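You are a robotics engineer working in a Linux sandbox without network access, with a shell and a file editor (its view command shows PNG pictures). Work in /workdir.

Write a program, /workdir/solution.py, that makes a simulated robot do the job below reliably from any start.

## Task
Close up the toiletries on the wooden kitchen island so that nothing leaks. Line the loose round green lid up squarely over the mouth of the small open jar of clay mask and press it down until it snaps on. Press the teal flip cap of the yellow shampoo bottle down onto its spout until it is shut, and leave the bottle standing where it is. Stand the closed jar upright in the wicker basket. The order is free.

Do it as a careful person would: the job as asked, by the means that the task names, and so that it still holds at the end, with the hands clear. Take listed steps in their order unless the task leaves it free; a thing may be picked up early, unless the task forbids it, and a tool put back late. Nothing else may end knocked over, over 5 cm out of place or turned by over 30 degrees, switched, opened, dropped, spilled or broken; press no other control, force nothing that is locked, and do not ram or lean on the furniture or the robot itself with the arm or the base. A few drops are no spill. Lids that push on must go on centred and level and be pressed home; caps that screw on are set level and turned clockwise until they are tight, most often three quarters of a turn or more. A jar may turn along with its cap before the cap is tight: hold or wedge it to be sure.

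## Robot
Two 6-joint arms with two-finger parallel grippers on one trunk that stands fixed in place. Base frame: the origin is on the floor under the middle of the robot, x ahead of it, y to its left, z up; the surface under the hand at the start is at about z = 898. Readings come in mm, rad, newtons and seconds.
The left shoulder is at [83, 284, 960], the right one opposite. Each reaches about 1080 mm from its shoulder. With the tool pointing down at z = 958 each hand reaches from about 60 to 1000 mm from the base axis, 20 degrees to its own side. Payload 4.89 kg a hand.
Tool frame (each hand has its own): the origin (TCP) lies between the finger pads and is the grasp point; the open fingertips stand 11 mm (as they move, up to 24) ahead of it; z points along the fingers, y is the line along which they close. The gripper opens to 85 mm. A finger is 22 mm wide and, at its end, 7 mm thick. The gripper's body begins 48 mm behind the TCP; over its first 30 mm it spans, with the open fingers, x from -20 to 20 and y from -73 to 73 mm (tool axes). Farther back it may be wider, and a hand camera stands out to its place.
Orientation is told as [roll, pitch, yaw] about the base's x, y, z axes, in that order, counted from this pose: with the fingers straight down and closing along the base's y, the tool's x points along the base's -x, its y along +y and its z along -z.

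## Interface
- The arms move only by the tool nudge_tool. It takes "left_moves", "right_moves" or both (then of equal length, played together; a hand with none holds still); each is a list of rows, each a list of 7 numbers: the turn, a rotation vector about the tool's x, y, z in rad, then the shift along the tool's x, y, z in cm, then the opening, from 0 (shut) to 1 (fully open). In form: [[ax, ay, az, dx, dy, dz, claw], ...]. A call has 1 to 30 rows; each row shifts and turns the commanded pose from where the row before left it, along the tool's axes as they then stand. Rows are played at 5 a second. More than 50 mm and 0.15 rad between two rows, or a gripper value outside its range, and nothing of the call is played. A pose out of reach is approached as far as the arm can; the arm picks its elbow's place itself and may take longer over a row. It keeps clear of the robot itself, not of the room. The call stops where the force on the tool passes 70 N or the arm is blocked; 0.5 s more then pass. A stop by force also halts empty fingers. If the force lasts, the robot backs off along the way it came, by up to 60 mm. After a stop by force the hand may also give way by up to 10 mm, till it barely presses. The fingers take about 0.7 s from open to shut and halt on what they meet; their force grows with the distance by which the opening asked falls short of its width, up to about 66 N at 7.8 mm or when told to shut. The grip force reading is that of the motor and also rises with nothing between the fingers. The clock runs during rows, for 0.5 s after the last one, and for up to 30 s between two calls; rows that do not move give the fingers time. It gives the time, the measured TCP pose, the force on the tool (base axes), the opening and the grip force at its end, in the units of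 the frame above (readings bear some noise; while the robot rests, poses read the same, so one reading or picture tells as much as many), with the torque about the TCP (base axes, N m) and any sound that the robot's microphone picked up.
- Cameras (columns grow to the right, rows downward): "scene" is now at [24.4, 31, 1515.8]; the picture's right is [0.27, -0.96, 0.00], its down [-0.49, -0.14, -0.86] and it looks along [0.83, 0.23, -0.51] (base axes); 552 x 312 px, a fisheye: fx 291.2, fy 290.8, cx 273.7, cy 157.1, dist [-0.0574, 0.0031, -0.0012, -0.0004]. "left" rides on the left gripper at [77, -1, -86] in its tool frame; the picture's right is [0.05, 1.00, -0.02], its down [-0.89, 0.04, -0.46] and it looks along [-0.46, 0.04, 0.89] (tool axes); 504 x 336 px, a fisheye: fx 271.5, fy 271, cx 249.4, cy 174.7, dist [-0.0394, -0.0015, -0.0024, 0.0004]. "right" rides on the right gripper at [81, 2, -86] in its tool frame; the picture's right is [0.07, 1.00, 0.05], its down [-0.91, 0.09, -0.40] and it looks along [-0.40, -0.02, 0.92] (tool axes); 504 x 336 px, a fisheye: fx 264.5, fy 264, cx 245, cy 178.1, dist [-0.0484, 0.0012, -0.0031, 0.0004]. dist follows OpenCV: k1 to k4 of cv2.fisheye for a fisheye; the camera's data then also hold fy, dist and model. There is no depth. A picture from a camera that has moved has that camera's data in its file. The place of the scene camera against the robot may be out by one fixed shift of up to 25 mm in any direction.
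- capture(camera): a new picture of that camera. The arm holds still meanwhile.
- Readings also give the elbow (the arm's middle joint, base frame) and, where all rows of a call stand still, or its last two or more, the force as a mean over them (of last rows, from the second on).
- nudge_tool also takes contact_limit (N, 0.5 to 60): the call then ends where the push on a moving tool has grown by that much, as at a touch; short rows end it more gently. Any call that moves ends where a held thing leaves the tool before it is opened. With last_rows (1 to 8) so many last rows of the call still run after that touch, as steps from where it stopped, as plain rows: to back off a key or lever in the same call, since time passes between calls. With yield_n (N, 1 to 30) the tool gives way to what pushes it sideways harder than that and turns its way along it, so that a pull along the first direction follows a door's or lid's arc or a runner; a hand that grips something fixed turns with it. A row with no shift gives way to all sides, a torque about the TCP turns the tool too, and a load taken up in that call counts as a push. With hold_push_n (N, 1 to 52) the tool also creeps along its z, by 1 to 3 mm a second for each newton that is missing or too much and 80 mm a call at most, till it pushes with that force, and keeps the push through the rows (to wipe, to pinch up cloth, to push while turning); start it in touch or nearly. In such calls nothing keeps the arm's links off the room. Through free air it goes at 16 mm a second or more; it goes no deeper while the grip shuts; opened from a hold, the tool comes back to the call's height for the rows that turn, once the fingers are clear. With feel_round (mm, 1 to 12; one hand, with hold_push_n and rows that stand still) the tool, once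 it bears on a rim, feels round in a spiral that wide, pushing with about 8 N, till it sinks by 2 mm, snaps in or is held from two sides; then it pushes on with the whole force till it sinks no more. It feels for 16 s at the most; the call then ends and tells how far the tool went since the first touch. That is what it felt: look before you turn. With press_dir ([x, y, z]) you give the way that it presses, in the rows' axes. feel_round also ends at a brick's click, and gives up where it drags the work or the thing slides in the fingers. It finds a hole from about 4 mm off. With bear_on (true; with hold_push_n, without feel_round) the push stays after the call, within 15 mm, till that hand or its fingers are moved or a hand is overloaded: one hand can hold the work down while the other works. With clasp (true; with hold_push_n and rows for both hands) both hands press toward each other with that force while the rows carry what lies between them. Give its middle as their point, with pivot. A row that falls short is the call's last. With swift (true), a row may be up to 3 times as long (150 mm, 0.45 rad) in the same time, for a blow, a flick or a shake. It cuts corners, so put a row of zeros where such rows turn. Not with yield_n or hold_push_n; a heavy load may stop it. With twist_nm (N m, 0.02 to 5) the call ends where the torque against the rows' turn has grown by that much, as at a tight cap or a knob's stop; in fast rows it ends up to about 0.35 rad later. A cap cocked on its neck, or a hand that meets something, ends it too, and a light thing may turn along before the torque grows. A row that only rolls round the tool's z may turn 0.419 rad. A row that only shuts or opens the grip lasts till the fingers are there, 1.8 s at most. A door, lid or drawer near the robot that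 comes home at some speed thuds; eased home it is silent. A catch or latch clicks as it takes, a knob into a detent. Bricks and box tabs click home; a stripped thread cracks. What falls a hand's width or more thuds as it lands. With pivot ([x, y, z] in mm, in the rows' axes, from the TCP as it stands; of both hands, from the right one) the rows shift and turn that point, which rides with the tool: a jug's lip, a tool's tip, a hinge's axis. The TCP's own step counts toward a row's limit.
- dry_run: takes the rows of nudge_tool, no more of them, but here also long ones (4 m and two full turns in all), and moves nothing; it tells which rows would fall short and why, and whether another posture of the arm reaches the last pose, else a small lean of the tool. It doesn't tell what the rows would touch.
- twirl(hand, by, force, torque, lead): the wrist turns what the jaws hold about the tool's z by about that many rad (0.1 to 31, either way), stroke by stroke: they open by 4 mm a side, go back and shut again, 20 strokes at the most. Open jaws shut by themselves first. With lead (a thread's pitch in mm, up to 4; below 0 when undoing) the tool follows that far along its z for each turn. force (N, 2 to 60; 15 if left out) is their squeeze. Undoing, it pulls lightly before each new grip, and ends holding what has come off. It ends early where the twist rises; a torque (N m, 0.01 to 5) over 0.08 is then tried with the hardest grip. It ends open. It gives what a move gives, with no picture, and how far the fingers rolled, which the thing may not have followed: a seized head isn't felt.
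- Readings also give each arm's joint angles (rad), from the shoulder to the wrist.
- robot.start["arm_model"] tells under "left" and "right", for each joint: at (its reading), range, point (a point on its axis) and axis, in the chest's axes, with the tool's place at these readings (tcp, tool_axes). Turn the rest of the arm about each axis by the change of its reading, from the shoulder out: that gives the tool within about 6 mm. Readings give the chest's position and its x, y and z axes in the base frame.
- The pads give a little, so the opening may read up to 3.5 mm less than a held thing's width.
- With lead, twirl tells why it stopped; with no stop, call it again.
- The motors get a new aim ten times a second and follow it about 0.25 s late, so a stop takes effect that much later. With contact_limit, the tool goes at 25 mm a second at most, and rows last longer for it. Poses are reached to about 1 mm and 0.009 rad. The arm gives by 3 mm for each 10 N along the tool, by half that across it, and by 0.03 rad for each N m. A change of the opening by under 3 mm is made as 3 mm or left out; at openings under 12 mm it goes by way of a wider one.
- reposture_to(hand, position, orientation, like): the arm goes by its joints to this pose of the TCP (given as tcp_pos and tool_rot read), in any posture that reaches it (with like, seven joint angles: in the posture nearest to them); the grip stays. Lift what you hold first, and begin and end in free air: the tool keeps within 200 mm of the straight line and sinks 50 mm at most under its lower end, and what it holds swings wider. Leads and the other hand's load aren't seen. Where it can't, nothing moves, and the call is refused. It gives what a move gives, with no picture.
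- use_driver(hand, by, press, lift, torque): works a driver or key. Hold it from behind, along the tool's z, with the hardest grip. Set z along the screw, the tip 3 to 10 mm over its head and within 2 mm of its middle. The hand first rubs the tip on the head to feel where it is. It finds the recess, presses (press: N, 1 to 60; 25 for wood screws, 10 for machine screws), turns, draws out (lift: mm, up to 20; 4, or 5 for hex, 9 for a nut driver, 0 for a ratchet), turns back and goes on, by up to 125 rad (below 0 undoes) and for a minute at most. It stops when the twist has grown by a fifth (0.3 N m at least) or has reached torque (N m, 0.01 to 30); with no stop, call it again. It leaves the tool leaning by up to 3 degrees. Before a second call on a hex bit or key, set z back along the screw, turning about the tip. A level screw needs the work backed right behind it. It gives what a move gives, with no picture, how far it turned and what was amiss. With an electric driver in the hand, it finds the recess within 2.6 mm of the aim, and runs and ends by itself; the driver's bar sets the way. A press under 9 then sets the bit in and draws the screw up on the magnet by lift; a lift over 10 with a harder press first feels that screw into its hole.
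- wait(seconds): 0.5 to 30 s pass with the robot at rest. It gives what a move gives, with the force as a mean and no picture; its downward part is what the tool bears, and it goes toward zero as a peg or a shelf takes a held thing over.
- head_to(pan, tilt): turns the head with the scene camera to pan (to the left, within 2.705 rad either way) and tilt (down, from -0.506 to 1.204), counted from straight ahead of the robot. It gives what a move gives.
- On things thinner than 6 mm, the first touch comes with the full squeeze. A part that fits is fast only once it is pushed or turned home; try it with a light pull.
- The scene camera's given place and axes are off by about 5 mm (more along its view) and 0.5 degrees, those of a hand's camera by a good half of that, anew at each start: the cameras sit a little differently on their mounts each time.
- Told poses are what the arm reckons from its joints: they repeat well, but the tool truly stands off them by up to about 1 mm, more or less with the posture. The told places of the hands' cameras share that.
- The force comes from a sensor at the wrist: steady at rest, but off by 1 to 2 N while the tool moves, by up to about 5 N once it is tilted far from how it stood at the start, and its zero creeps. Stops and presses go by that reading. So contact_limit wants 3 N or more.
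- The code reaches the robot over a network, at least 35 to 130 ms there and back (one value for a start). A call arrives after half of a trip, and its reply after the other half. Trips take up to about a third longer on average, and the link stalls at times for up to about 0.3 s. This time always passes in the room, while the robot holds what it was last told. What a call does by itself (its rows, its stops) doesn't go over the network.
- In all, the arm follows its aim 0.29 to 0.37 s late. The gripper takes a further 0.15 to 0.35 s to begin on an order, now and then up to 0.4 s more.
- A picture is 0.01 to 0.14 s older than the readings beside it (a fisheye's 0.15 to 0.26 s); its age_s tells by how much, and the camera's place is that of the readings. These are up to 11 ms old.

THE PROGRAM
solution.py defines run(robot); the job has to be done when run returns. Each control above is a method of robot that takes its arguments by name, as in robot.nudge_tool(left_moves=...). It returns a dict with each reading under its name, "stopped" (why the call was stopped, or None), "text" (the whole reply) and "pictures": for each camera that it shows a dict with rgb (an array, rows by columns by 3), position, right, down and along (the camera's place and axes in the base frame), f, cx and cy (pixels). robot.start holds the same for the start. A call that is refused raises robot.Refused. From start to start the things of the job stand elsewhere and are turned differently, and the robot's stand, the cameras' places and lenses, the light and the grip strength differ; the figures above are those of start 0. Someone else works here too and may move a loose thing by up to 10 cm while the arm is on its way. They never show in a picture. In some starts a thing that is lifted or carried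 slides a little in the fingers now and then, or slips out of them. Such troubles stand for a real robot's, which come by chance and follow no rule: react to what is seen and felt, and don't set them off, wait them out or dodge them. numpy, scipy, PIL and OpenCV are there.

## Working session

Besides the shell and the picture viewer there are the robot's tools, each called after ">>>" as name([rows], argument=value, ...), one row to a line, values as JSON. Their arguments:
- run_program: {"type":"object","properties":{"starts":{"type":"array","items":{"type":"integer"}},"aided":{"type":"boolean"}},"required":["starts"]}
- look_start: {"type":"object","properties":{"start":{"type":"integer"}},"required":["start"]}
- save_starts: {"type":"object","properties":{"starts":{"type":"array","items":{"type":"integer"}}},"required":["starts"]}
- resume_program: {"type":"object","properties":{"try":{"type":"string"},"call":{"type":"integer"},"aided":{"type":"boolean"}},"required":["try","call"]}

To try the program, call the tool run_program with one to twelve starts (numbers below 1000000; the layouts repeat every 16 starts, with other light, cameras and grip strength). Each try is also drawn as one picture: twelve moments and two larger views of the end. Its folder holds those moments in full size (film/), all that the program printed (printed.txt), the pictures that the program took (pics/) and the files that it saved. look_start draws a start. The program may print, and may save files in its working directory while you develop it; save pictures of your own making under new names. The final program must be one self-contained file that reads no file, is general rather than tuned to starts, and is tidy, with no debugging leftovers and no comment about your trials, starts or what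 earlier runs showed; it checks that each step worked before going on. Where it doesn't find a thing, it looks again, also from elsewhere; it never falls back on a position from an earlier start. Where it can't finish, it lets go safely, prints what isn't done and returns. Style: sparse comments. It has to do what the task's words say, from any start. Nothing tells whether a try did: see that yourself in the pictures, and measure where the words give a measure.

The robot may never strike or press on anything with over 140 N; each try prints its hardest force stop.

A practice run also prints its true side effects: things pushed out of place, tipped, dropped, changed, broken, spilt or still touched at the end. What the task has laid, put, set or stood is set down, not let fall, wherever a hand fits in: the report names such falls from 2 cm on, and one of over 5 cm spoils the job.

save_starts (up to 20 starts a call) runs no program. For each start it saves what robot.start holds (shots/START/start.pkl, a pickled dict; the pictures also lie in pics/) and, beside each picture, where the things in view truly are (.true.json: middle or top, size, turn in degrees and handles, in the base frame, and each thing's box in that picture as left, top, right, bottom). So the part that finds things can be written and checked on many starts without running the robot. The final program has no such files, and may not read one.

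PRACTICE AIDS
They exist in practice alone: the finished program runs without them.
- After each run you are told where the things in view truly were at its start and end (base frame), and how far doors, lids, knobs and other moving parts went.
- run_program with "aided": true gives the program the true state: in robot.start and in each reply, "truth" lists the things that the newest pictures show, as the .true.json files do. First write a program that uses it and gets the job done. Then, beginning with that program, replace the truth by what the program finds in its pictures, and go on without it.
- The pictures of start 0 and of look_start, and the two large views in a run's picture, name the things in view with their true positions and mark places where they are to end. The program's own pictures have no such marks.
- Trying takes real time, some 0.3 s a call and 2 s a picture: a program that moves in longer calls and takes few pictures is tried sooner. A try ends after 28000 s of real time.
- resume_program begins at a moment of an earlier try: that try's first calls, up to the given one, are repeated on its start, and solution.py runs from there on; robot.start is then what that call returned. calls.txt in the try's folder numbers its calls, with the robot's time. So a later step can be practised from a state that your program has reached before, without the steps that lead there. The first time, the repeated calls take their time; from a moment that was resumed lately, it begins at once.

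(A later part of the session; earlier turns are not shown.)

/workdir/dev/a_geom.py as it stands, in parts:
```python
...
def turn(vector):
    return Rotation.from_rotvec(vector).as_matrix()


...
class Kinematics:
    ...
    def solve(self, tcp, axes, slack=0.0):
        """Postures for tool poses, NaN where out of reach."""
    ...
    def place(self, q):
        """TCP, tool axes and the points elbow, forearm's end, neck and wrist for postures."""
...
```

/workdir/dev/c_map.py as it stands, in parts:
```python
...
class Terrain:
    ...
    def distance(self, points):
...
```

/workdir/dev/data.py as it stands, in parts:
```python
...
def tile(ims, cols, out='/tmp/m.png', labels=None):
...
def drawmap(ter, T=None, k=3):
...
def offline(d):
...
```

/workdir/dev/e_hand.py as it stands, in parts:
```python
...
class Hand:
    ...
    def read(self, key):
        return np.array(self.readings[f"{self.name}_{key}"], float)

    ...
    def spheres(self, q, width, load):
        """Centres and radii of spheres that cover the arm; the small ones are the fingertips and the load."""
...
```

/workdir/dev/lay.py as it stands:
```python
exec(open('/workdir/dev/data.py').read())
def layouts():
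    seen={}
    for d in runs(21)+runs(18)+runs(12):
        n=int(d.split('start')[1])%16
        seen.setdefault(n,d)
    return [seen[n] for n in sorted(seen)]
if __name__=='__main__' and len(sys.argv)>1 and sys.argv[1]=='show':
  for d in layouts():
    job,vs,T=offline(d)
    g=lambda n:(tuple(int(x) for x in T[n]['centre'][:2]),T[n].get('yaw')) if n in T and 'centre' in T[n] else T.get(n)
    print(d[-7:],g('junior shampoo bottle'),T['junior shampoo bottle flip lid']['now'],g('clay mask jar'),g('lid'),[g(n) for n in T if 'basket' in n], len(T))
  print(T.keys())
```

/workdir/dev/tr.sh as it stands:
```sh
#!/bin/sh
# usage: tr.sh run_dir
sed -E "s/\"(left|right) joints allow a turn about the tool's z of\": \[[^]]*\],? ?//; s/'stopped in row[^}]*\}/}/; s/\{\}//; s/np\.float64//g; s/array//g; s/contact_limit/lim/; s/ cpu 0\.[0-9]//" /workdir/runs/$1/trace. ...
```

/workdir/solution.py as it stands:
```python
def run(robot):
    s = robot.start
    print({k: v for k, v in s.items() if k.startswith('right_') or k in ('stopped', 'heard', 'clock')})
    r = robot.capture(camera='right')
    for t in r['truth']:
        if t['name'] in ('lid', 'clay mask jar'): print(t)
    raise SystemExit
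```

```bash
cd /workdir && cp bak/final028.py solution.py && python3 dev/seat.py 21 24 29 2>&1 | cut -c1-260; grep -n "feel" runs/0[12]*/trace.txt | cut -c1-330 | head -30
```

```text
021_start32 jarerr [-0.8 0.7 0.5] liderr [-0.8 0. -0.8] aside 35 | [ 0.1 0. -5.3] [ 0. 0.2 -5.3] | t0 snap later
021_start35 jarerr [0.3 0.4 0.6] liderr [-0.6 0.1 -0.5] aside 36 | [ 0. 0.1 -5. ] F[-1.4 -3. -5. ] F[ 3.6 0.8 -5. ] [ 3.5 0.8 -4.9] | t0 snap later
021_start40 jarerr [0.3 0. 2. ] liderr [-0.2 -0.2 0.1] aside 24 | [-0.2 0.7 -5.6] [-0.1 0.7 -5.6] | t0 snap later
021_start41 jarerr [-0.1 0. -0.1] liderr [-0.2 -0.3 -2.4] aside 49 | [ 0. 0. -5.1] [ 0. -0.1 -5.2] | t0 snap later
021_start42 jarerr [-0.2 -0.5 -0.2] liderr [-1.1 -1.2 -2. ] aside 24 | [ 0.2 0.6 -1.5] F[-1.7 -1.4 -5.6] F[ 3.4 1.9 -5.7] [ 3.7 1.5 -6.6]SNAP | t0 
021_start43 jarerr [0.1 0. 1.5] liderr [ 0.6 -0.3 -1.5] aside 47 | [ 0.1 -0.5 -2.1] F[ 1.1 -4.2 -6.7] [ 0.9 -4.2 -7.8]SNAP | t0 
021_start44 jarerr [-0.1 -1.1 1.3] liderr [-0.8 -0.9 -0.5] aside 48 | [-0.2 -1. -0.8] F[-3.6 -0.5 -6.4]SNAP [-3.6 -0.4 -6.4] [-3.5 -0.3 82. ] | t0 
021_start48 jarerr [-0.6 -0.2 1.1] liderr [ 0. -0.4 -2.2] aside 36 | [ 0.4 0.1 -6.7] [ 0.4 0.2 -6.7] [ 0.5 0.2 -6.7] [ 0.1 -0.2 80.4] | t0 snap later
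021_start49 jarerr [0.9 0.3 1.4] liderr [ 0.1 0.3 -0.1] aside 12 | [-0.1 0.2 -5.3] [-0.1 0.2 -5.3] | t0 snap later
021_start50 jarerr [ 1.8 -0.3 3.5] liderr [ 1.1 -0.2 -0.9] aside 47 | [-0.4 -0.2 -6.9] [-0.4 -0.2 -7. ] | t0 snap later
021_start52 jarerr [ 0.2 -0.5 2.1] liderr [ 0.1 -0.3 -0.5] aside 37 | [-0.4 0.2 -5.8] [-0.3 0.2 -6.8]SNAP [-0.3 0.2 -6.8] [-0.6 0.2 82.1] | t0 
021_start63 jarerr [ 0. -0.4 -0.1] liderr [ 0.2 -0.2 -1.9] aside 48 | [ 0.5 -0.2 -1.4] F[-1.6 1.3 -5.4] [-1.5 1.3 -5.4] | t0 snap later
024_start64 jarerr [-0.1 -0.9 0. ] liderr [-0.5 0.1 -2.3] aside 24 | [ 0.1 0.2 -5.3] [ 0.1 0.2 -6.6]SNAP | t0 
024_start65 jarerr [ 0. -0.9 -0.1] liderr [-0.4 -1.1 -2.8] aside 12 | [ 0.8 0.4 -2. ] F[-0.3 1.9 -6.8] [-0.2 1.9 -6.7] | t0 snap later
024_start66 jarerr [-0.2 0.9 0.1] liderr [-0.5 1.4 -1.9] aside 48 | [-0.2 0.1 -4.8] [-0.2 0.1 -4.8] | t0 snap later
024_start67 jarerr [-0.3 -0.1 1.2] liderr [-0.2 0.2 -1.1] aside 36 | [ 0.2 -0.3 -5.5] [-0.1 -0.4 -5.5] | t0 snap later
024_start68 jarerr [-0.8 -1. -0.1] liderr [ 0. -1.1 -2.7] aside 36 | [ 0.4 -0.1 -1.8] F[ 1.7 -3.2 -6.4] [ 1.7 -3.8 -7.4]SNAP | t0 
024_start69 jarerr [-1.3 0.6 1.4] liderr [-1. 0.2 -1.4] aside 47 | [-0.1 -0.2 -5.9] [ 0.1 -0.4 -5.9] | t0 snap later
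024_start70 jarerr [-1.1 0.9 1.6] liderr [-0.3 0.5 -1.6] aside 49 | [ 0.3 -0.3 -3.1] F[ 0. -0.5 -8.1]SNAP | t0 
024_start71 jarerr [-1.6 -0.3 2.7] liderr [-1. -0.1 -0.4] aside 1 | [ 0.5 0. -6.9] [ 0.5 0. -8. ]SNAP | t0 
024_start72 jarerr [0.7 0. 0.7] liderr [ 1. 0.2 -1.4] aside 24 | [ 0.6 -0.2 -5.5] [ 0.5 -0.1 -6.9]SNAP | t0 
024_start73 jarerr [-1. -0.5 1.2] liderr [-0.9 -0.4 -2.4] aside 48 | [ 0.3 -0.1 -5.9] [ 0.4 -0.1 -7. ]SNAP | t0 
024_start74 jarerr [ 0.4 1.3 -2.2] liderr [ 0. -0.1 -3.8] aside 47 | [ 0.3 -0.2 -5. ] [ 0. -0.3 -6.3]SNAP | t0 
024_start75 jarerr [ 0.8 -0.1 0.4] liderr [-0.3 0. -1. ] aside 48 | [ 0. -0.1 -4.2] [-0.4 -0.3 -4.3] | t0 snap later
Traceback (most recent call last):
  File "/workdir/dev/seat.py", line 16, in <module>
    P=num(re.search(r'\[([^]]*)\] F',m)[1]); e=P-tcp+A[2]-jar-UP*LID_HEIGHT
          ~~~~~~~~~~~~~~~~~~~~~~~~~~~~~^^^
TypeError: 'NoneType' object is not subscriptable
runs/012_start25/trace.txt:109:114 t202 l 1 {'hold_push_n': 8, 'feel_round': 3, 'press_dir': [-0.003966417213645567, -0.006656550038163401, 0.9999699784873921]} [681.7 125.7 970.8] F [-0.1 -0.6  7.8] w 71.7 {"left joints allow a turn about the tool's z of": [3.316, -2.793], 'the left tool went since the first touch': [-1.6, -2.0
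runs/016_start26/trace.txt:316:369 t646 r 1 {'hold_push_n': 8, 'feel_round': 3, 'press_dir': [-0.0002636066123491085, 0.0019299647479295115, 0.9999981028720187]} [ 623.7 -177.6  960.1] F [ 0.5 -3.1  9. ] w 71.9 {'the right tool went since the first touch': [-1.2, 2.8, -4.3]} 
runs/018_start34/trace.txt:182:198 t340 l 1 {'hold_push_n': 8, 'feel_round': 3, 'press_dir': [-0.01620890110729891, 0.0016389169025585796, 0.9998672839313663]} [715.9  41.  969. ] F [ 0.  -2.9  6.7] w 71.1 {'the left tool went since the first touch': [-4.1, 0.7, -4.5]} 
runs/018_start47/trace.txt:146:149 t270 l 1 {'hold_push_n': 8, 'feel_round': 3, 'press_dir': [-0.009531097679552255, 0.0004751777406913865, 0.999954465154857]} [523.4  91.  969.9] F [2.9 2.2 6.9] w 72.0 {'the left tool went since the first touch': [-1.5, -1.2, -4.0]} 
runs/021_start35/trace.txt:223:224 t404 l 1 {'hold_push_n': 8, 'feel_round': 3, 'press_dir': [1.9976702997065335e-07, 0.0010199998236635236, 0.999999479800026]} [814.  279.1 958.3] F [ 3.4 -1.4  6.8] w 70.4 89 {'the left tool went since the first touch': [-1.3, -3.1, 0.1]} 
runs/021_start35/trace.txt:224:225 t421 l 1 {'hold_push_n': 8, 'feel_round': 6, 'press_dir': [0.002698933533141409, 0.0013249604885756557, 0.9999954801085306]} [819.  282.9 958.3] F [-2.2  3.6  6.8] w 70.4 89 {'the left tool went since the first touch': [5.3, 3.7, -0.1]} 
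runs/021_start42/trace.txt:136:137 t277 l 1 {'hold_push_n': 8, 'feel_round': 3, 'press_dir': [1.448223965918491e-07, 0.001764701109819619, 0.9999984429137714]} [ 622.1 -183.5  959.6] F [2.5 0.4 9. ] w 72.0 61 {'the left tool went since the first touch': [-1.9, -2.0, 0.0], 'hardest press of base, trunk or arm so far': '80 N', 'st
runs/021_start42/trace.txt:137:138 t294 l 1 {'hold_push_n': 8, 'feel_round': 6, 'press_dir': [1.817909809275399e-06, 3.529169942031534e-05, 0.9999999993755931]} [ 627.2 -180.2  959.5] F [-1.  2.  6.] w 72.0 62 {'the left tool went since the first touch': [5.2, 3.3, 0.1], 'hardest press of base, trunk or arm so far': '80 N', 'sto
runs/021_start43/trace.txt:144:143 t260 l 1 {'hold_push_n': 8, 'feel_round': 3, 'press_dir': [0.14943813247359966, 6.460502426278353e-16, 0.9887710779360415]} [534.2 269.  955.2] F [ 1.8 -1.8  6.4] w 71.7 53 {'the left tool went since the first touch': [1.1, -3.7, -4.2]} 
runs/021_start44/trace.txt:132:133 t243 l 1 {'hold_push_n': 8, 'feel_round': 3, 'press_dir': [-0.0035294239318432205, 0.0011646110705067468, 0.999993093400031]} [596.3  62.6 963.9] F [0.1 0.6 1.3] w 72.0 24 {'the left tool went since the first touch': [-3.4, 0.6, -5.5], 'heard': 'snap'} stopped in row 1 (left hand): it sank and 
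runs/021_start63/trace.txt:143:142 t243 l 1 {'hold_push_n': 8, 'feel_round': 3, 'press_dir': [0.0013151726403133382, 0.0013128256070356, 0.9999982734034422]} [523.2  93.8 969.2] F [ 0.3 -1.6  7.9] w 72.0 79 {'the left tool went since the first touch': [-2.3, 1.6, 0.0]} 
runs/022_start0/trace.txt:190:197 t332 l 1 {'hold_push_n': 8, 'feel_round': 3, 'press_dir': [-1.8679034369301676e-07, -0.0017647011269054625, 0.9999984429137443]} [734.  427.3 964. ] F [-1.3 -1.7  7.4] w 71.6 65 {'the left tool went since the first touch': [-2.2, 1.6, -0.3]} 
runs/022_start0/trace.txt:191:198 t348 l 1 {'hold_push_n': 8, 'feel_round': 6, 'press_dir': [-4.790608354128419e-06, -0.0006352948181682987, 0.9999997981887593]} [737.3 422.8 963.9] F [-1.6 -0.2  8. ] w 71.6 65 {'the left tool went since the first touch': [3.6, -4.4, 0.0]} 
runs/022_start1/trace.txt:205:212 t359 r 1 {'hold_push_n': 8, 'feel_round': 3, 'press_dir': [0.0017647010746570627, -0.0005999989035974045, 0.999998262914209]} [ 581.2 -213.   967.4] F [2.3 1.2 6. ] w 70.4 24 {'the right tool went since the first touch': [-0.7, 0.7, -4.8]} 
runs/022_start12/trace.txt:224:242 t401 r 1 {'hold_push_n': 8, 'feel_round': 3, 'press_dir': [3.4837199589280155e-07, 0.001020642154109637, 0.9999994791446017]} [598.2  65.2 964.8] F [-0.3 -0.5  7.6] w 70.8 41 {'the right tool went since the first touch': [-2.4, 1.6, 0.0]} 
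runs/022_start12/trace.txt:225:243 t418 r 1 {'hold_push_n': 8, 'feel_round': 6, 'press_dir': [0.001196385813121498, 0.0019196149373000408, 0.9999974418664688]} [602.8  68.8 964.7] F [-1.7  1.7  6.5] w 70.8 42 {'the right tool went since the first touch': [4.6, 3.8, 0.0]} 
runs/022_start13/trace.txt:219:222 t369 r 1 {'hold_push_n': 8, 'feel_round': 3, 'press_dir': [-0.0017648564509593597, -0.0026469418463425866, 0.9999949394774805]} [721.5  -8.8 968.8] F [ 0.3 -2.3  8.1] w 70.3 41 {'the right tool went since the first touch': [-2.1, 2.2, 0.0]} 
runs/022_start13/trace.txt:220:223 t386 r 1 {'hold_push_n': 8, 'feel_round': 6, 'press_dir': [-0.001234777526567061, -0.002749729652992574, 0.9999954571453291]} [724.  -14.3 968.9] F [2.5 1.5 7.2] w 70.3 40 {'the right tool went since the first touch': [2.5, -5.6, 0.0]} 
runs/022_start15/trace.txt:208:213 t342 l 1 {'hold_push_n': 8, 'feel_round': 3, 'press_dir': [0.0022967130246582513, -0.000882132313827236, 0.9999969734713604]} [522.2  93.5 970. ] F [ 1.2 -1.3  7.6] w 70.4 38 {'the left tool went since the first touch': [-2.6, 1.2, -4.9]} 
runs/023_start0/trace.txt:73:80 t148 l 1 {'hold_push_n': 8, 'feel_round': 3, 'press_dir': [-0.01378910418540212, 0.0035458958864692455, 0.9998986384769815]} [738.2 430.3 964.4] F [-1.4 -0.8  7.8] w 71.9 65 {'the left tool went since the first touch': [-2.0, 1.8, 0.0]} 
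runs/023_start2/trace.txt:73:80 t134 r 1 {'hold_push_n': 8, 'feel_round': 3, 'press_dir': [-0.0006360619034040414, 0.003304060767184584, 0.9999943392878278]} [723.1  39.9 973. ] F [ 2.2 -3.   6.9] w 71.2 42 {'the right tool went since the first touch': [-2.3, -2.5, -0.2]} 
runs/023_start4/trace.txt:73:80 t143 r 1 {'hold_push_n': 8, 'feel_round': 3, 'press_dir': [0.00014162625123251738, 0.0003120669636669203, 0.9999999412781055]} [ 656.3 -120.6  954.4] F [2.3 1.9 6.4] w 70.7 28 {'the right tool went since the first touch': [-1.2, -4.4, -4.4]} 
runs/023_start9/trace.txt:74:81 t150 l 1 {'hold_push_n': 8, 'feel_round': 3, 'press_dir': [-0.010233920552067012, 0.00013010341757969338, 0.9999476235999729]} [682.7 128.4 968.1] F [ 0.7 -3.4  8.5] w 71.6 32 {'the left tool went since the first touch': [-8.5, -2.8, -4.5]} 
runs/024_start65/trace.txt:147:146 t259 l 1 {'hold_push_n': 8, 'feel_round': 3, 'press_dir': [-0.011286855454003144, -0.006870683969901536, 0.9999126964869205]} [ 580.8 -211.8  968.3] F [-0.8 -0.2  7. ] w 71.5 62 {'the left tool went since the first touch': [-1.1, 1.7, -4.6]} 
runs/024_start68/trace.txt:148:147 t273 r 1 {'hold_push_n': 8, 'feel_round': 3, 'press_dir': [-0.007028142230884725, -0.014199149085234867, 0.9998744868142331]} [ 654.  -122.7  954.2] F [0.7 1.1 5.9] w 71.2 71 {'the right tool went since the first touch': [0.8, -2.7, -4.3]} 
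runs/024_start70/trace.txt:145:144 t238 l 1 {'hold_push_n': 8, 'feel_round': 3, 'press_dir': [-0.005252603045841638, -0.003479032390794435, 0.9999801530504842]} [583.9 203.2 952.5] F [-0.2  0.3  1.1] w 70.8 52 {'the left tool went since the first touch': [-0.3, 0.1, -0.7], 'heard': 'snap'} stopped in row 1 (left hand): it sank a
runs/029_start216/trace.txt:146:145 t267 r 1 {'hold_push_n': 8, 'feel_round': 3, 'press_dir': [-0.010189353103091906, -0.0058271916912980976, 0.9999311080871213]} [ 681.4 -219.8  966. ] F [-2.   3.   7.2] w 70.5 86 {'the right tool went since the first touch': [2.3, 1.1, -4.3]} 
```

```bash
cd /workdir && for d in runs/02[0-9]_*; do [ -f $d/trace.txt ] && grep -m1 -H "hardest press" $d/trace.txt | cut -c1-330; done; cat dev/press.sh; grep -n "hardest press" runs/021_start42/trace.txt | head -2 | cut -c1-400; grep -n "feel" runs/021_start42/trace.txt | cut -c200-900
```

```text
runs/021_start42/trace.txt:108 t212 l 30 {'contact_limit': 60} [ 899.4   29.9 1124.9] F [-0.7 -0.3  3.4] w 0.0 53 {'the left forearm leant on something, up to 81 N': '', 'heard': 'click', 'hardest press of base, trunk or arm so far': '80 N', 'stops so far': 1} stopped in row 29 (left hand): the arm was blocked (forearm on someth
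#!/bin/sh
sh /workdir/dev/tr.sh $1 | awk '/>> begin/{buf="";on=1} on{buf=buf "\n" $0} /shut_cap/{if(on)print buf; on=0}' | sed -E 's/lid\[[^]]*\] t[0-9]+ //; s/jar\[[^]]*\] t[0-9]+ //; s/stopped in //; s/ \((left|right) hand\)//; s/9999+[0-9]*//;s/0000+[0-9]*//' | cut -c1-150
96:108 t212 l 30 {'contact_limit': 60} [ 899.4   29.9 1124.9] F [-0.7 -0.3  3.4] w 0.0 53 {'the left forearm leant on something, up to 81 N': '', 'heard': 'click', 'hardest press of base, trunk or arm so far': '80 N', 'stops so far': 1} stopped in row 29 (left hand): the arm was blocked (forearm on something outside)
97:109 t214 l 6  [ 901.    30.3 1199.1] F [-0.2 -0.2 -1. ] w 0.0 48 {'the left forearm leant on something, up to 50 N': '', 'hardest press of base, trunk or arm so far': '80 N', 'stops so far': 1} 
ent since the first touch': [-1.9, -2.0, 0.0], 'hardest press of base, trunk or arm so far': '80 N', 'stops so far': 1} 
went since the first touch': [5.2, 3.3, 0.1], 'hardest press of base, trunk or arm so far': '80 N', 'stops so far': 1} 
```

```bash
cd /workdir && sed -n 78,104p runs/021_start42/trace.txt | cut -c1-260; diff <(sed -n '/^class Hand/,/^class Planner/p' runs/021_start42/solution.py) <(sed -n '/^class Hand/,/^class Planner/p' dev/e_hand.py); grep -l "leant" runs/*/trace.txt
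```

```text
92 t161 l 9 {'contact_limit': 6} [ 900.5   19.9 1106.8] F [-0.2  0.6 -1. ] w 58.5 0  
93 t162 l 1  [ 900.5   19.8 1106.9] F [ 0.   0.4 -0.9] w 85.3 0  
94 t165 l 11  [ 887.7    8.7 1175.9] F [ 0.1  0.1 -1. ] w 85.3 0  
96 pic 25 lid[602.0, -45.0, 901.0] t0 jar[624.0, -181.0, 921.0] t0 bot[925.0, 42.0, 994.0] t0 flap[927.0, 43.0, 1104.0] t20.5
  >> recheck_cap (array([ 924.7,   41.8, 1091.4]), array([41.5, 14.9]), np.float64(0.995))
  >> fold_flap None cpu 2.2
97 t174 l 30  [ 888.3   43.3 1252.7] F [-0.1  0.1 -0.7] w 85.3 0  
98 t177 l 11  [ 919.4   42.6 1200. ] F [ 0.   0.2 -0.1] w 85.3 0  
  >> begin ('left', array([ 6.7,  1.4, -7.3]), array([7.2, 1.5, 6.8]), ()) cpu 0.6
100 pic 26 lid[602.0, -45.0, 901.0] t0 jar[624.0, -181.0, 921.0] t0 bot[925.0, 42.0, 994.0] t0 flap[927.0, 43.0, 1104.0] t20.5
  >> recheck_cap (array([ 925.9,   43.5, 1091.8]), array([41.2,  7.4]), np.float64(0.995))
101 t181 l 1  [ 919.3   42.6 1200.2] F [ 0.1  0.1 -0.4] w 0.0 48  
102 t183 l 9 {'contact_limit': 6} [ 920.5   43.5 1163. ] F [-0.5 -0.3 -0.8] w 0.0 47  
103 t189 l 19 {'contact_limit': 6} [ 907.2   31.1 1129.9] F [ 0.6 -0.1  1.8] w 0.0 47  
104 t191 l 17 {'contact_limit': 12} [ 906.5   30.4 1130.3] F [-0.4  0.2  1.7] w 0.0 52  stopped in row 10 (left hand): touch
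105 t196 l 28 {'contact_limit': 24} [ 906.3   31.  1129.8] F [ 0.  -0.2  3.5] w 0.0 53  stopped in row 19 (left hand): touch
106 t201 l 30 {'contact_limit': 36} [ 903.7   29.8 1129.6] F [-0.3  0.2  3.7] w 0.0 52  stopped in row 22 (left hand): touch
107 t206 l 30 {'contact_limit': 48} [ 903.1   30.6 1129. ] F [-0.4  0.3  4.5] w 0.0 53  stopped in row 23 (left hand): touch
108 t212 l 30 {'contact_limit': 60} [ 899.4   29.9 1124.9] F [-0.7 -0.3  3.4] w 0.0 53 {'the left forearm leant on something, up to 81 N': '', 'heard': 'click', 'hardest press of base, trunk or arm so far': '80 N', 'stops so far': 1} stopped in row 29 (left ha
109 t214 l 6  [ 901.    30.3 1199.1] F [-0.2 -0.2 -1. ] w 0.0 48 {'the left forearm leant on something, up to 50 N': '', 'hardest press of base, trunk or arm so far': '80 N', 'stops so far': 1} 
110 t216 l 1  [ 901.    30.3 1199.2] F [-0.1 -0.3 -0.7] w 84.8 0 {'hardest press of base, trunk or arm so far': '80 N', 'stops so far': 1} 
112 pic 27 lid[602.0, -45.0, 901.0] t0 jar[624.0, -181.0, 921.0] t0 bot[925.0, 42.0, 994.0] t0 flap[924.0, 42.0, 1097.0] t-0.0
  >> recheck_cap (array([ 924.1,   42.6, 1091.5]), array([41.3,  0. ]), np.float64(0.995))
  >> press_flap None cpu 1.5
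  >> shut_cap None cpu 8.4
  >> best_hold ('left', 'lid', 0.0) cpu 0.0
  >> best_hold ('left', 'lid', 0.0) cpu 0.0
runs/016_start29/trace.txt
runs/021_start42/trace.txt
```

View /workdir/runs/021_start42/film.png

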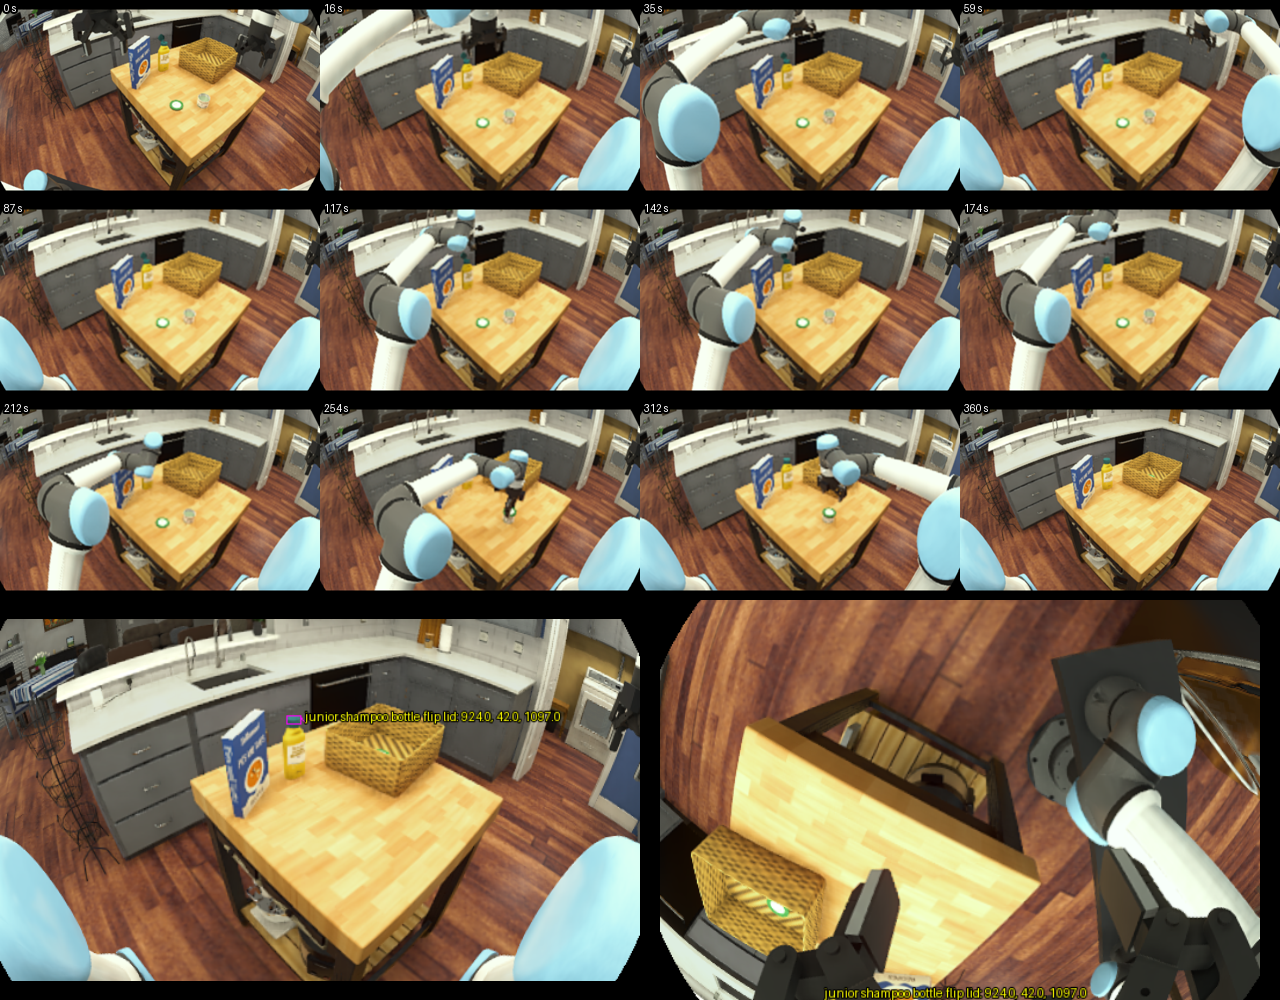

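```bash
cd /workdir && diff runs/021_start42/solution.py bak/final028.py | grep -n -i -E "press|LEAST|gap|clear" ; grep -n "leant" runs/016_start29/trace.txt | cut -c1-400; cat dev/data.py; cat dev/synth.py
```

```text
225:>         self.covered, self.snapped = True, hand.press_home("snap", (8,))
240:<                 hand.stay(1, hold_push_n=8, feel_round=width, press_dir=(-hand.aim[1][2]).tolist())
241:<         self.covered, self.snapped = True, hand.press_home("snap", (8,))
246:>             hand.stay(1, hold_push_n=8, feel_round=3, press_dir=(-hand.aim[1][2]).tolist())
250:<         self.snapped = hand.press_with_tips(pressing(*choice), "snap")
254:>             snapped = hand.press_with_tips(pressing(*choice), "snap")
268:<         """Lift the hands clear and set down whatever is still held."""
275:>         """Lift the hands clear and set down whatever is still held."""
283:<             with contextlib.suppress(Trouble):
290:>                 with contextlib.suppress(Trouble):
313:>             with contextlib.suppress(*mishaps):
316:<         with contextlib.suppress(Trouble):
318:>         with contextlib.suppress(*mishaps):
323:< np.set_printoptions(precision=1, suppress=True, linewidth=200)
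357:< _wrap(Job, 'view_cap', _cap); _wrap(Job, 'fold_flap'); _wrap(Job, 'press_flap')
362:< for _n in ('survey', 'shut_cap', 'close_jar', 'put_lid_on', 'press_lid', 'stow_jar', 'take', 'set_down', 'back_off', 'seek'): _wrap(Job, _n)
55:71 t105 r 15 {'contact_limit': 12} [ 966.6  -57.2 1110. ] F [ 1.8  1.7 -4.1] w 62.4 {'the right forearm leant on something, up to 31 N': '', 'stops so far': 1} stopped in row 6 (right hand): the arm was blocked (forearm on something outside)
57:72 t106 r 1  [ 966.7  -57.1 1110.2] F [ 1.7  2.5 -4.1] w 85.0 {'the right forearm leant on something, up to 8 N': '', 'stops so far': 1} 
58:73 t108 r 4  [ 967.8  -57.  1158.5] F [ 2.2  1.4 -4.2] w 85.0 {'the right forearm leant on something, up to 6 N': '', 'stops so far': 1} 
160:200 t307 r 15 {'contact_limit': 12} [ 964.1  -56.  1126.8] F [ 2.1  1.6 -4.4] w 62.4 {'the right forearm leant on something, up to 62 N': '', 'hardest press of base, trunk or arm so far': '54 N', 'stops so far': 2} stopped in row 7 (right hand): the arm was blocked (forearm on something outside)
162:201 t308 r 1  [ 964.4  -55.7 1125.7] F [ 2.7  2.  -3.9] w 85.0 {'the right forearm leant on something, up to 10 N': '', 'hardest press of base, trunk or arm so far': '54 N', 'stops so far': 2} 
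163:202 t310 r 4  [ 965.   -55.6 1173.4] F [ 3.1  1.8 -4.5] w 85.0 {'the right forearm leant on something, up to 7 N': '', 'hardest press of base, trunk or arm so far': '54 N', 'stops so far': 2} 
216:268 t415 r 15 {'contact_limit': 12} [ 968.7  -55.1 1113.8] F [ 2.8  1.4 -4.7] w 62.4 {'the right forearm leant on something, up to 65 N': '', 'hardest press of base, trunk or arm so far': '58 N', 'stops so far': 3} stopped in row 7 (right hand): the arm was blocked (forearm on something outside)
271:335 t526 r 15 {'contact_limit': 12} [ 966.5  -57.2 1105.1] F [ 1.5  1.5 -3.8] w 62.4 {'the right forearm leant on something, up to 32 N': '', 'hardest press of base, trunk or arm so far': '58 N', 'stops so far': 4} stopped in row 7 (right hand): the arm was blocked (forearm on something outside)
import pickle, glob, json, os, sys, time
for f in sorted(glob.glob('/workdir/dev/[a-z]_*.py')): exec(compile(open(f).read(), f, 'exec'))
def load(d):
    log, truth, start = pickle.load(open(d + '/log.pkl', 'rb'))
    vs = []
    for cam, r, last in log:
        if cam == 'scene': continue
        p = np.array(last[cam + '_tcp_pos']); R = Rotation.from_euler('xyz', last[cam + '_tool_rot']).as_matrix() @ TOOL_DOWN
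        vs.append(View(r['pictures'][cam])); [vs[-1].hide(p + b @ R.T) for b in finger_boxes(last[cam + '_grip_width'])]; vs[-1].hand = cam; vs[-1].pose = vs[-1].tool = (p, R); vs[-1].truth = {t['name']: t for t in r.get('truth') or []}
    return vs, truth, start
RUNS = sorted(glob.glob('/workdir/runs/00[56]_start*'), key=lambda d: int(d.split('start')[1]))
def tile(ims, cols, out='/tmp/m.png', labels=None):
    ims = [np.clip(i, 0, 255).astype(np.uint8) for i in ims]
    ims = [np.dstack([i] * 3) if i.ndim == 2 else i for i in ims]
    h = max(i.shape[0] for i in ims); w = max(i.shape[1] for i in ims)
    M = np.zeros((h * (-(-len(ims) // cols)), w * cols, 3), np.uint8)
    for j, i in enumerate(ims):
        i = np.ascontiguousarray(i)
        if labels: cv2.putText(i, str(labels[j]), (3, 14), 0, 0.5, (255, 0, 255), 1)
        M[h * (j // cols):h * (j // cols) + i.shape[0], w * (j % cols):w * (j % cols) + i.shape[1]] = i
    cv2.imwrite(out, M[..., ::-1])
RUNS2 = sorted([d for d in glob.glob('/workdir/runs/007_start*') if os.path.exists(d + '/log.pkl')], key=lambda d: int(d.split('start')[1]))
def heat(h, lo=-20, hi=300):
    im = cv2.applyColorMap(np.clip((np.nan_to_num(h) - lo) / (hi - lo) * 255, 0, 255).astype(np.uint8), cv2.COLORMAP_TURBO)[..., ::-1].copy()
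    im[np.isnan(h)] = 0
    return im
def runs(*ids): return sorted([d for i in ids for d in glob.glob(f'/workdir/runs/{i:03d}_start*') if os.path.exists(d + '/log.pkl')], key=lambda d: int(d.split('start')[1]))
def drawmap(ter, T=None, k=3):
    im = cv2.resize(heat(ter.heights), None, fx=k, fy=k, interpolation=cv2.INTER_NEAREST)
    def px(p): return (((np.asarray(p)[..., :2] - ter.LOW) / ter.CELL + .5) * k)[..., ::-1].astype(np.int32)
    for n, t in (T or {}).items():
        if 'size' in t and 'centre' in t:
            a = math.radians(t['yaw']); c = np.array(t['centre'])
            if t['size'][0] == t['size'][1]: P = circle(c, t['size'][0] / 2, 20)
            else: P = np.array([c + heading(a) * i * t['size'][0] / 2 + heading(a + math.pi / 2) * j * t['size'][1] / 2 for i, j in ((1, 1), (1, -1), (-1, -1), (-1, 1))])
            cv2.polylines(im, [px(P).copy()], True, (255, 255, 255), 1)
    return im[::-1, ::-1][:, 25 * k:-15 * k]
def overlay(v, shape, p, half=70, k=3):
    c = v.project(np.array(p[:3], float)).astype(int); x0 = int(np.clip(c[0] - half, 0, 504 - 2 * half)); y0 = int(np.clip(c[1] - half, 0, 336 - 2 * half))
    im = np.clip(cv2.resize(v.rgb[y0:y0 + 2 * half, x0:x0 + 2 * half], None, fx=k, fy=k, interpolation=cv2.INTER_CUBIC), 0, 255).astype(np.uint8).copy()
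    for solids, f, common in shape(np.array(p, float)):
        i, n = outline(v, solids, common)
        for q in v.project(i @ np.concatenate(solids)):
            cv2.circle(im, tuple(np.round((q - (x0, y0) + .5) * k - .5).astype(int).tolist()), 1, (255, 0, 255), -1)
    return im
np.set_printoptions(precision=2, suppress=True, linewidth=200)

import copy
def toolview(V):
    v = copy.copy(V[0]); p, R = v.pose
    v.origin = np.mean([(w.origin - w.pose[0]) @ w.pose[1] for w in V], 0); v.axes = np.mean([w.pose[1].T @ w.axes for w in V], 0)
    v.rgb = np.mean([w.rgb for w in V], 0); v.smooth = np.mean([w.smooth for w in V], 0); v.clear = np.ones_like(v.clear)
    return v
def calib0(vs):
    for h in HANDS:
        V=[v for v in vs[:16] if v.hand==h]; v=toolview(V)
        p,q=fit(pad_shape,[0,0,0],[5,5,5],[v],(8,5,3,1.5))
        for w in vs:
            if w.hand==h: w.origin=w.pose[0]+w.pose[1]@(v.origin-p[:3])
class _R:
    Refused=Exception
def offline(d):
    f='/tmp/job_'+d.split('/')[-1]+'.pkl'
    vs,T,st=load(d); calib0(vs); r=_R(); r.start=st; job=Job(r)
    if os.path.exists(f): job.level,job.basket,job.teal,tops,job.planner.terrain=pickle.load(open(f,'rb')); job.tops.update(tops)
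    else:
        job.take_stock([Stereo(a,b,ROUGH_LEVEL) for a,b in zip(vs[:16:2],vs[1:16:2])])
        pickle.dump((job.level,job.basket,job.teal,dict(job.tops),job.planner.terrain),open(f,'wb'))
    T0={}
    for v in vs[15::-1]: T0.update(v.truth)
    return job,vs,T0
def true_cap(T):
    f,b=T['junior shampoo bottle flip lid'],T['junior shampoo bottle']
    return np.array([*b['centre'][:2],b['foot_top_z'][1],math.radians(b['yaw']+90),math.radians(f['now']),1])
import sys
_a=sys.argv[1:]; sys.argv=sys.argv[:1]
exec(open('/workdir/dev/lay.py').read())
import multiprocessing as mp
if not os.path.exists('/tmp/lays.pkl'):
    L=[]
    for d in layouts():
        job,vs,T=offline(d); L.append((T,job.robot.start,job.planner.terrain))
    pickle.dump(L,open('/tmp/lays.pkl','wb'))
L=pickle.load(open('/tmp/lays.pkl','rb'))
B,J,K,D='junior shampoo bottle','clay mask jar','wicker basket','lid'
SIZES=[t['size'] for T,_,_ in L for n,t in T.items() if 'centre' in t and n not in (B,J,K,D,B+' flip lid')]
def foot(g,c,size,yaw):
    d=g[...,:2]-np.array(c[:2]); u=d@heading(yaw)[:2]; v=d@heading(yaw+math.pi/2)[:2]
    if size[0]==size[1]: return np.hypot(u,v)-size[0]/2
    a,b=abs(u)-size[0]/2,abs(v)-size[1]/2
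    return np.hypot(np.maximum(a,0),np.maximum(b,0))+np.minimum(np.maximum(a,b),0)
def make(seed):
    rng=np.random.default_rng(seed); T,st,ter=L[rng.integers(16)]; g=ter.grid; lev=ter.level
    def pick(n,j):
        U=L[rng.integers(16)][0]; R=turn(UP*math.radians(T[B]['yaw']-U[B]['yaw']))
        return R@np.array(U[n]['centre'])+[*rng.uniform(-j,j,2),0]
    isl=ndimage.binary_fill_holes(ndimage.binary_closing(np.isfinite(ter.heights),iterations=3))
    while True:
        things=[(pick(D,20),(70,70,9),0.),(pick(B,40),(76,44,195),math.radians(T[B]['yaw'])),(pick(J,50),(64,64,50),0.),(pick(K,30),(288,345,134),rng.uniform(0,6.3))]
        F=[foot(g,*t) for t in things]
        if all(np.maximum(a,b).min()>10 for a,b in itertools.combinations(F,2)): break
    for _ in range(rng.integers(1,4)):
        while True:
            t=(rng.choice(g[isl]),SIZES[rng.integers(len(SIZES))],rng.uniform(0,6.3)); f=foot(g,*t)
            if isl[f<0].all() and all(np.maximum(a,f).min()>18 for a in F): break
        things.append(t); F.append(f)
    h=np.where(isl,0.,np.nan)
    for i,(t,f) in enumerate(zip(things,F)):
        if i in (0,2): continue
        h=np.where((f<6)&((f>-12)|(i!=3)),t[1][2]+3,h)
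    cap=np.array([*things[1][0][:2],lev+194.5,things[1][2]+math.pi/2,math.radians(rng.uniform(100,150)),1])
    h=np.where(flat_distance(g,cap[:3]+heading(cap[3])*32)<24,235,h)
    r=_R(); r.start=st; job=Job(r); job.level=lev
    t=copy.copy(ter); t.heights=h; t.distances=None; t.inland=ndimage.distance_transform_edt(isl,8)*(h==0); job.planner.terrain=t
    job.basket=-F[3]; job.tops.update(lid=at_height(things[0][0],lev+8.8),jar=at_height(things[2][0],lev+50)); job.teal=[cap[:3]]
    return job,cap,things
def teleport(self,poses,*a,**k):
    tcp,axes=poses[-1]; self.aim=(tcp,axes)
    self.readings[self.name+'_tcp_pos']=tcp; self.readings[self.name+'_tool_rot']=Rotation.from_matrix(axes@TOOL_DOWN).as_euler('xyz')
Hand.follow=teleport; Job.recheck_cap=lambda *a:None
def one(seed):
    job,cap,things=make(seed); out=[]
    for h in job.hands: job.planner.park(h)
    try:
        for a in (cap[4],min(cap[4],1.85),1.6):
            cap[4]=a; h,ch=job.go_to_cap(cap,OPEN,lambda *c:FlapStroke(cap,*c).poses,YAWS[6::12],FlapStroke.HEAD_STARTS)
    except Trouble as e: out.append(f'flap {np.degrees(a):.0f} {e}')
    try:
        back=heading(cap[3]); job.go_to_cap(cap,0.,lambda axes:pressing_poses(cap[:3]-15*back+UP*(FLAP_TOP+2),axes,18*back),YAWS)
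    except Trouble as e: out.append(f'press {e}')
    def bring():
        places=job.free_places(CLOSED_HEIGHT); H=job.best_hold('jar',places)
        if H is None: out.append('no jar hold'); return
        job.tops['jar']=job.best_pose(H,places,True)[1]; out.append('(bring)')
    if not job.best_hold('lid',job.tops['jar'],at=('jar',)):
        bring()
        if not job.best_hold('lid',job.tops['jar'],at=('jar',)): out.append('no lid hold')
    job.tops.pop('lid'); job.covered=True
    inset=job.basket[::2,::2]; places=job.planner.terrain.grid[::2,::2][inset>68]+UP*(CLOSED_HEIGHT+3)
    how={"rise":175.0,"extra":np.maximum(110-inset[inset>68],0)/4}
    if not job.best_hold('jar',places,**how):
        bring()
        if not job.best_hold('jar',places,**how): out.append('no stow')
    return seed,out,[np.round(t[0][:2]) for t in things[:4]]
if _a and _a[0]=='run':
    with mp.Pool(2) as p:
        for s,o,w in p.imap(one,range(int(_a[1]),int(_a[2])) if len(_a)==3 else map(int,_a[1].split(','))):
            if o: print(s,o,*w,flush=True)
```

```bash
cd /workdir && cat > /tmp/a1.py <<'E'
exec(open('/workdir/dev/data.py').read())
d='/workdir/runs/021_start42'
job,vs,T=offline(d)
for n,t in T.items(): print(t)
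hand=job.hands[0]; ter=job.planner.terrain
axes=vs[26].tool[1]
def boxd(P,t):
    a=math.radians(t['yaw']); q=abs((P-t['centre'])@turn(UP*a))-np.array(t['size'])/2
    return np.linalg.norm(np.maximum(q,0),axis=-1)+np.minimum(q.max(-1),0)
book=[t for n,t in T.items() if 'cookbook' in n][0]
for tcp in ([907.2,31.1,1129.9],[903.1,30.6,1129.],[899.4,29.9,1124.9]):
    q=hand.arm.solve(np.array(tcp),axes); c,r=hand.spheres(q,0.,[])
    gm=ter.distance(c)-r; gt=boxd(c,book)-r
    big=r>28
    print(tcp,q,'map',gm[big].min(),np.argmin(np.where(big,gm,1e9)),'true',gt.min(),gt.argmin(),len(r))
for i in range(len(r)):
    if gt[i]<50: print(i,c[i],r[i],round(gm[i]),round(gt[i]))
print(hand.arm.place(q)[2], hand.arm.offset, hand.arm.neck, hand.arm.tool)
print(job.robot.start['arm_model']['left'])
tile([drawmap(ter,T,5)],1)
E
python3 /tmp/a1.py; ls runs/021_start42/film
```

```text
{'name': 'clay mask jar', 'centre': [624.0, -181.0, 921.0], 'size': [64.0, 64.0, 49.0], 'yaw': 176.0, 'tilt': 0, 'foot_top_z': [897.0, 946.0]}
{'name': 'junior shampoo bottle flip lid', 'centre': [947.0, 61.0, 1112.0], 'handles': [[948.0, 62.0, 1134.0]], 'moves': 'turns', 'axis': [-0.66, 0.75, 0.0], 'pivot': [941.0, 55.0, 1092.0], 'now': 103.3, 'shut_open': [0.0, 150.0]}
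{'name': 'cart basket', 'top': [1020.0, -274.0, 902.0], 'size': [280.0, 338.0], 'yaw': 49.0}
{'name': 'wicker basket', 'centre': [1020.0, -274.0, 965.0], 'size': [291.0, 350.0, 136.0], 'yaw': 49.0, 'tilt': 0, 'foot_top_z': [897.0, 1033.0]}
{'name': 'junior shampoo bottle', 'centre': [925.0, 42.0, 994.0], 'size': [76.0, 44.0, 195.0], 'yaw': -49.0, 'tilt': 0, 'foot_top_z': [897.0, 1091.0]}
{'name': 'lid', 'centre': [602.0, -45.0, 901.0], 'size': [72.0, 72.0, 10.0], 'yaw': -54.0, 'tilt': 0, 'foot_top_z': [897.0, 906.0]}
{'name': 'pies and tarts cookbook', 'centre': [795.0, 162.0, 1022.0], 'size': [32.0, 180.0, 250.0], 'yaw': -108.0, 'tilt': 0, 'foot_top_z': [897.0, 1147.0]}
[907.2, 31.1, 1129.9] [-0.38  0.86  0.68  0.66  0.39  2.69] map 49.10016632080078 39 true 49.41740391868744 9 48
[903.1, 30.6, 1129.0] [-0.39  0.85  0.7   0.66  0.39  2.69] map 49.511322021484375 40 true 50.20870174572498 40 48
[899.4, 29.9, 1124.9] [-0.39  0.84  0.73  0.66  0.39  2.68] map 46.05332946777344 40 true 46.54777256644647 40 48
26 [ 723.5   169.41 1241.64] 46.0 48 49
39 [ 675.57  167.35 1241.8 ] 50.0 48 49
40 [ 715.87  150.82 1241.64] 50.0 46 47
(array([ 353.19,  299.61, 1243.08]), array([ 715.87,  150.82, 1241.64]), array([ 665.02,   26.87, 1241.64]), array([ 738.3 ,   -3.19, 1302.51])) -133.97399031381465 99.89061636388307 242.06286233682994
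{'at': [0.37961, -0.18291, 0.0, 1.27374, 1.09031, 1.56626, 0.37821], 'range': [[-2.96706, 2.96706], [-1.65806, 1.95477], [0.0, 0.0], [0.03491, 2.86234], [-1.15192, 4.76475], [-2.96706, 2.96706], [-3.05433, 3.05433]], 'point': [[60.0, 420.0, 0.0], [8.9, 291.8, 0.0], [8.9, 291.8, 0.0], [-14.4, 442.1, 417.9], [308.6, 313.3, 598.9], [261.5, 195.3, 598.9], [354.1, 157.9, 498.8]], 'axis': [[0.0, 0.0, -1.0], [0.3706, 0.9288, 0.0], [0.0, 0.0, 0.0], [0.3706, 0.9288, 0.0], [-0.3706, -0.9288, 0.0], [0.9288, -0.3706, -0.0006], [0.0023, 0.004, 1.0]], 'slides': [False, False, False, False, False, False, False], 'tcp': [353.8, 157.3, 356.8], 'tool_axes': [[-1.0, 0.0014, 0.0023], [0.0014, 1.0, -0.004], [-0.0023, -0.004, -1.0]]}
00_0s.png
01_16s.png
02_35s.png
03_59s.png
04_87s.png
05_117s.png
06_142s.png
07_174s.png
08_212s.png
09_254s.png
10_312s.png
11_360s.png
```

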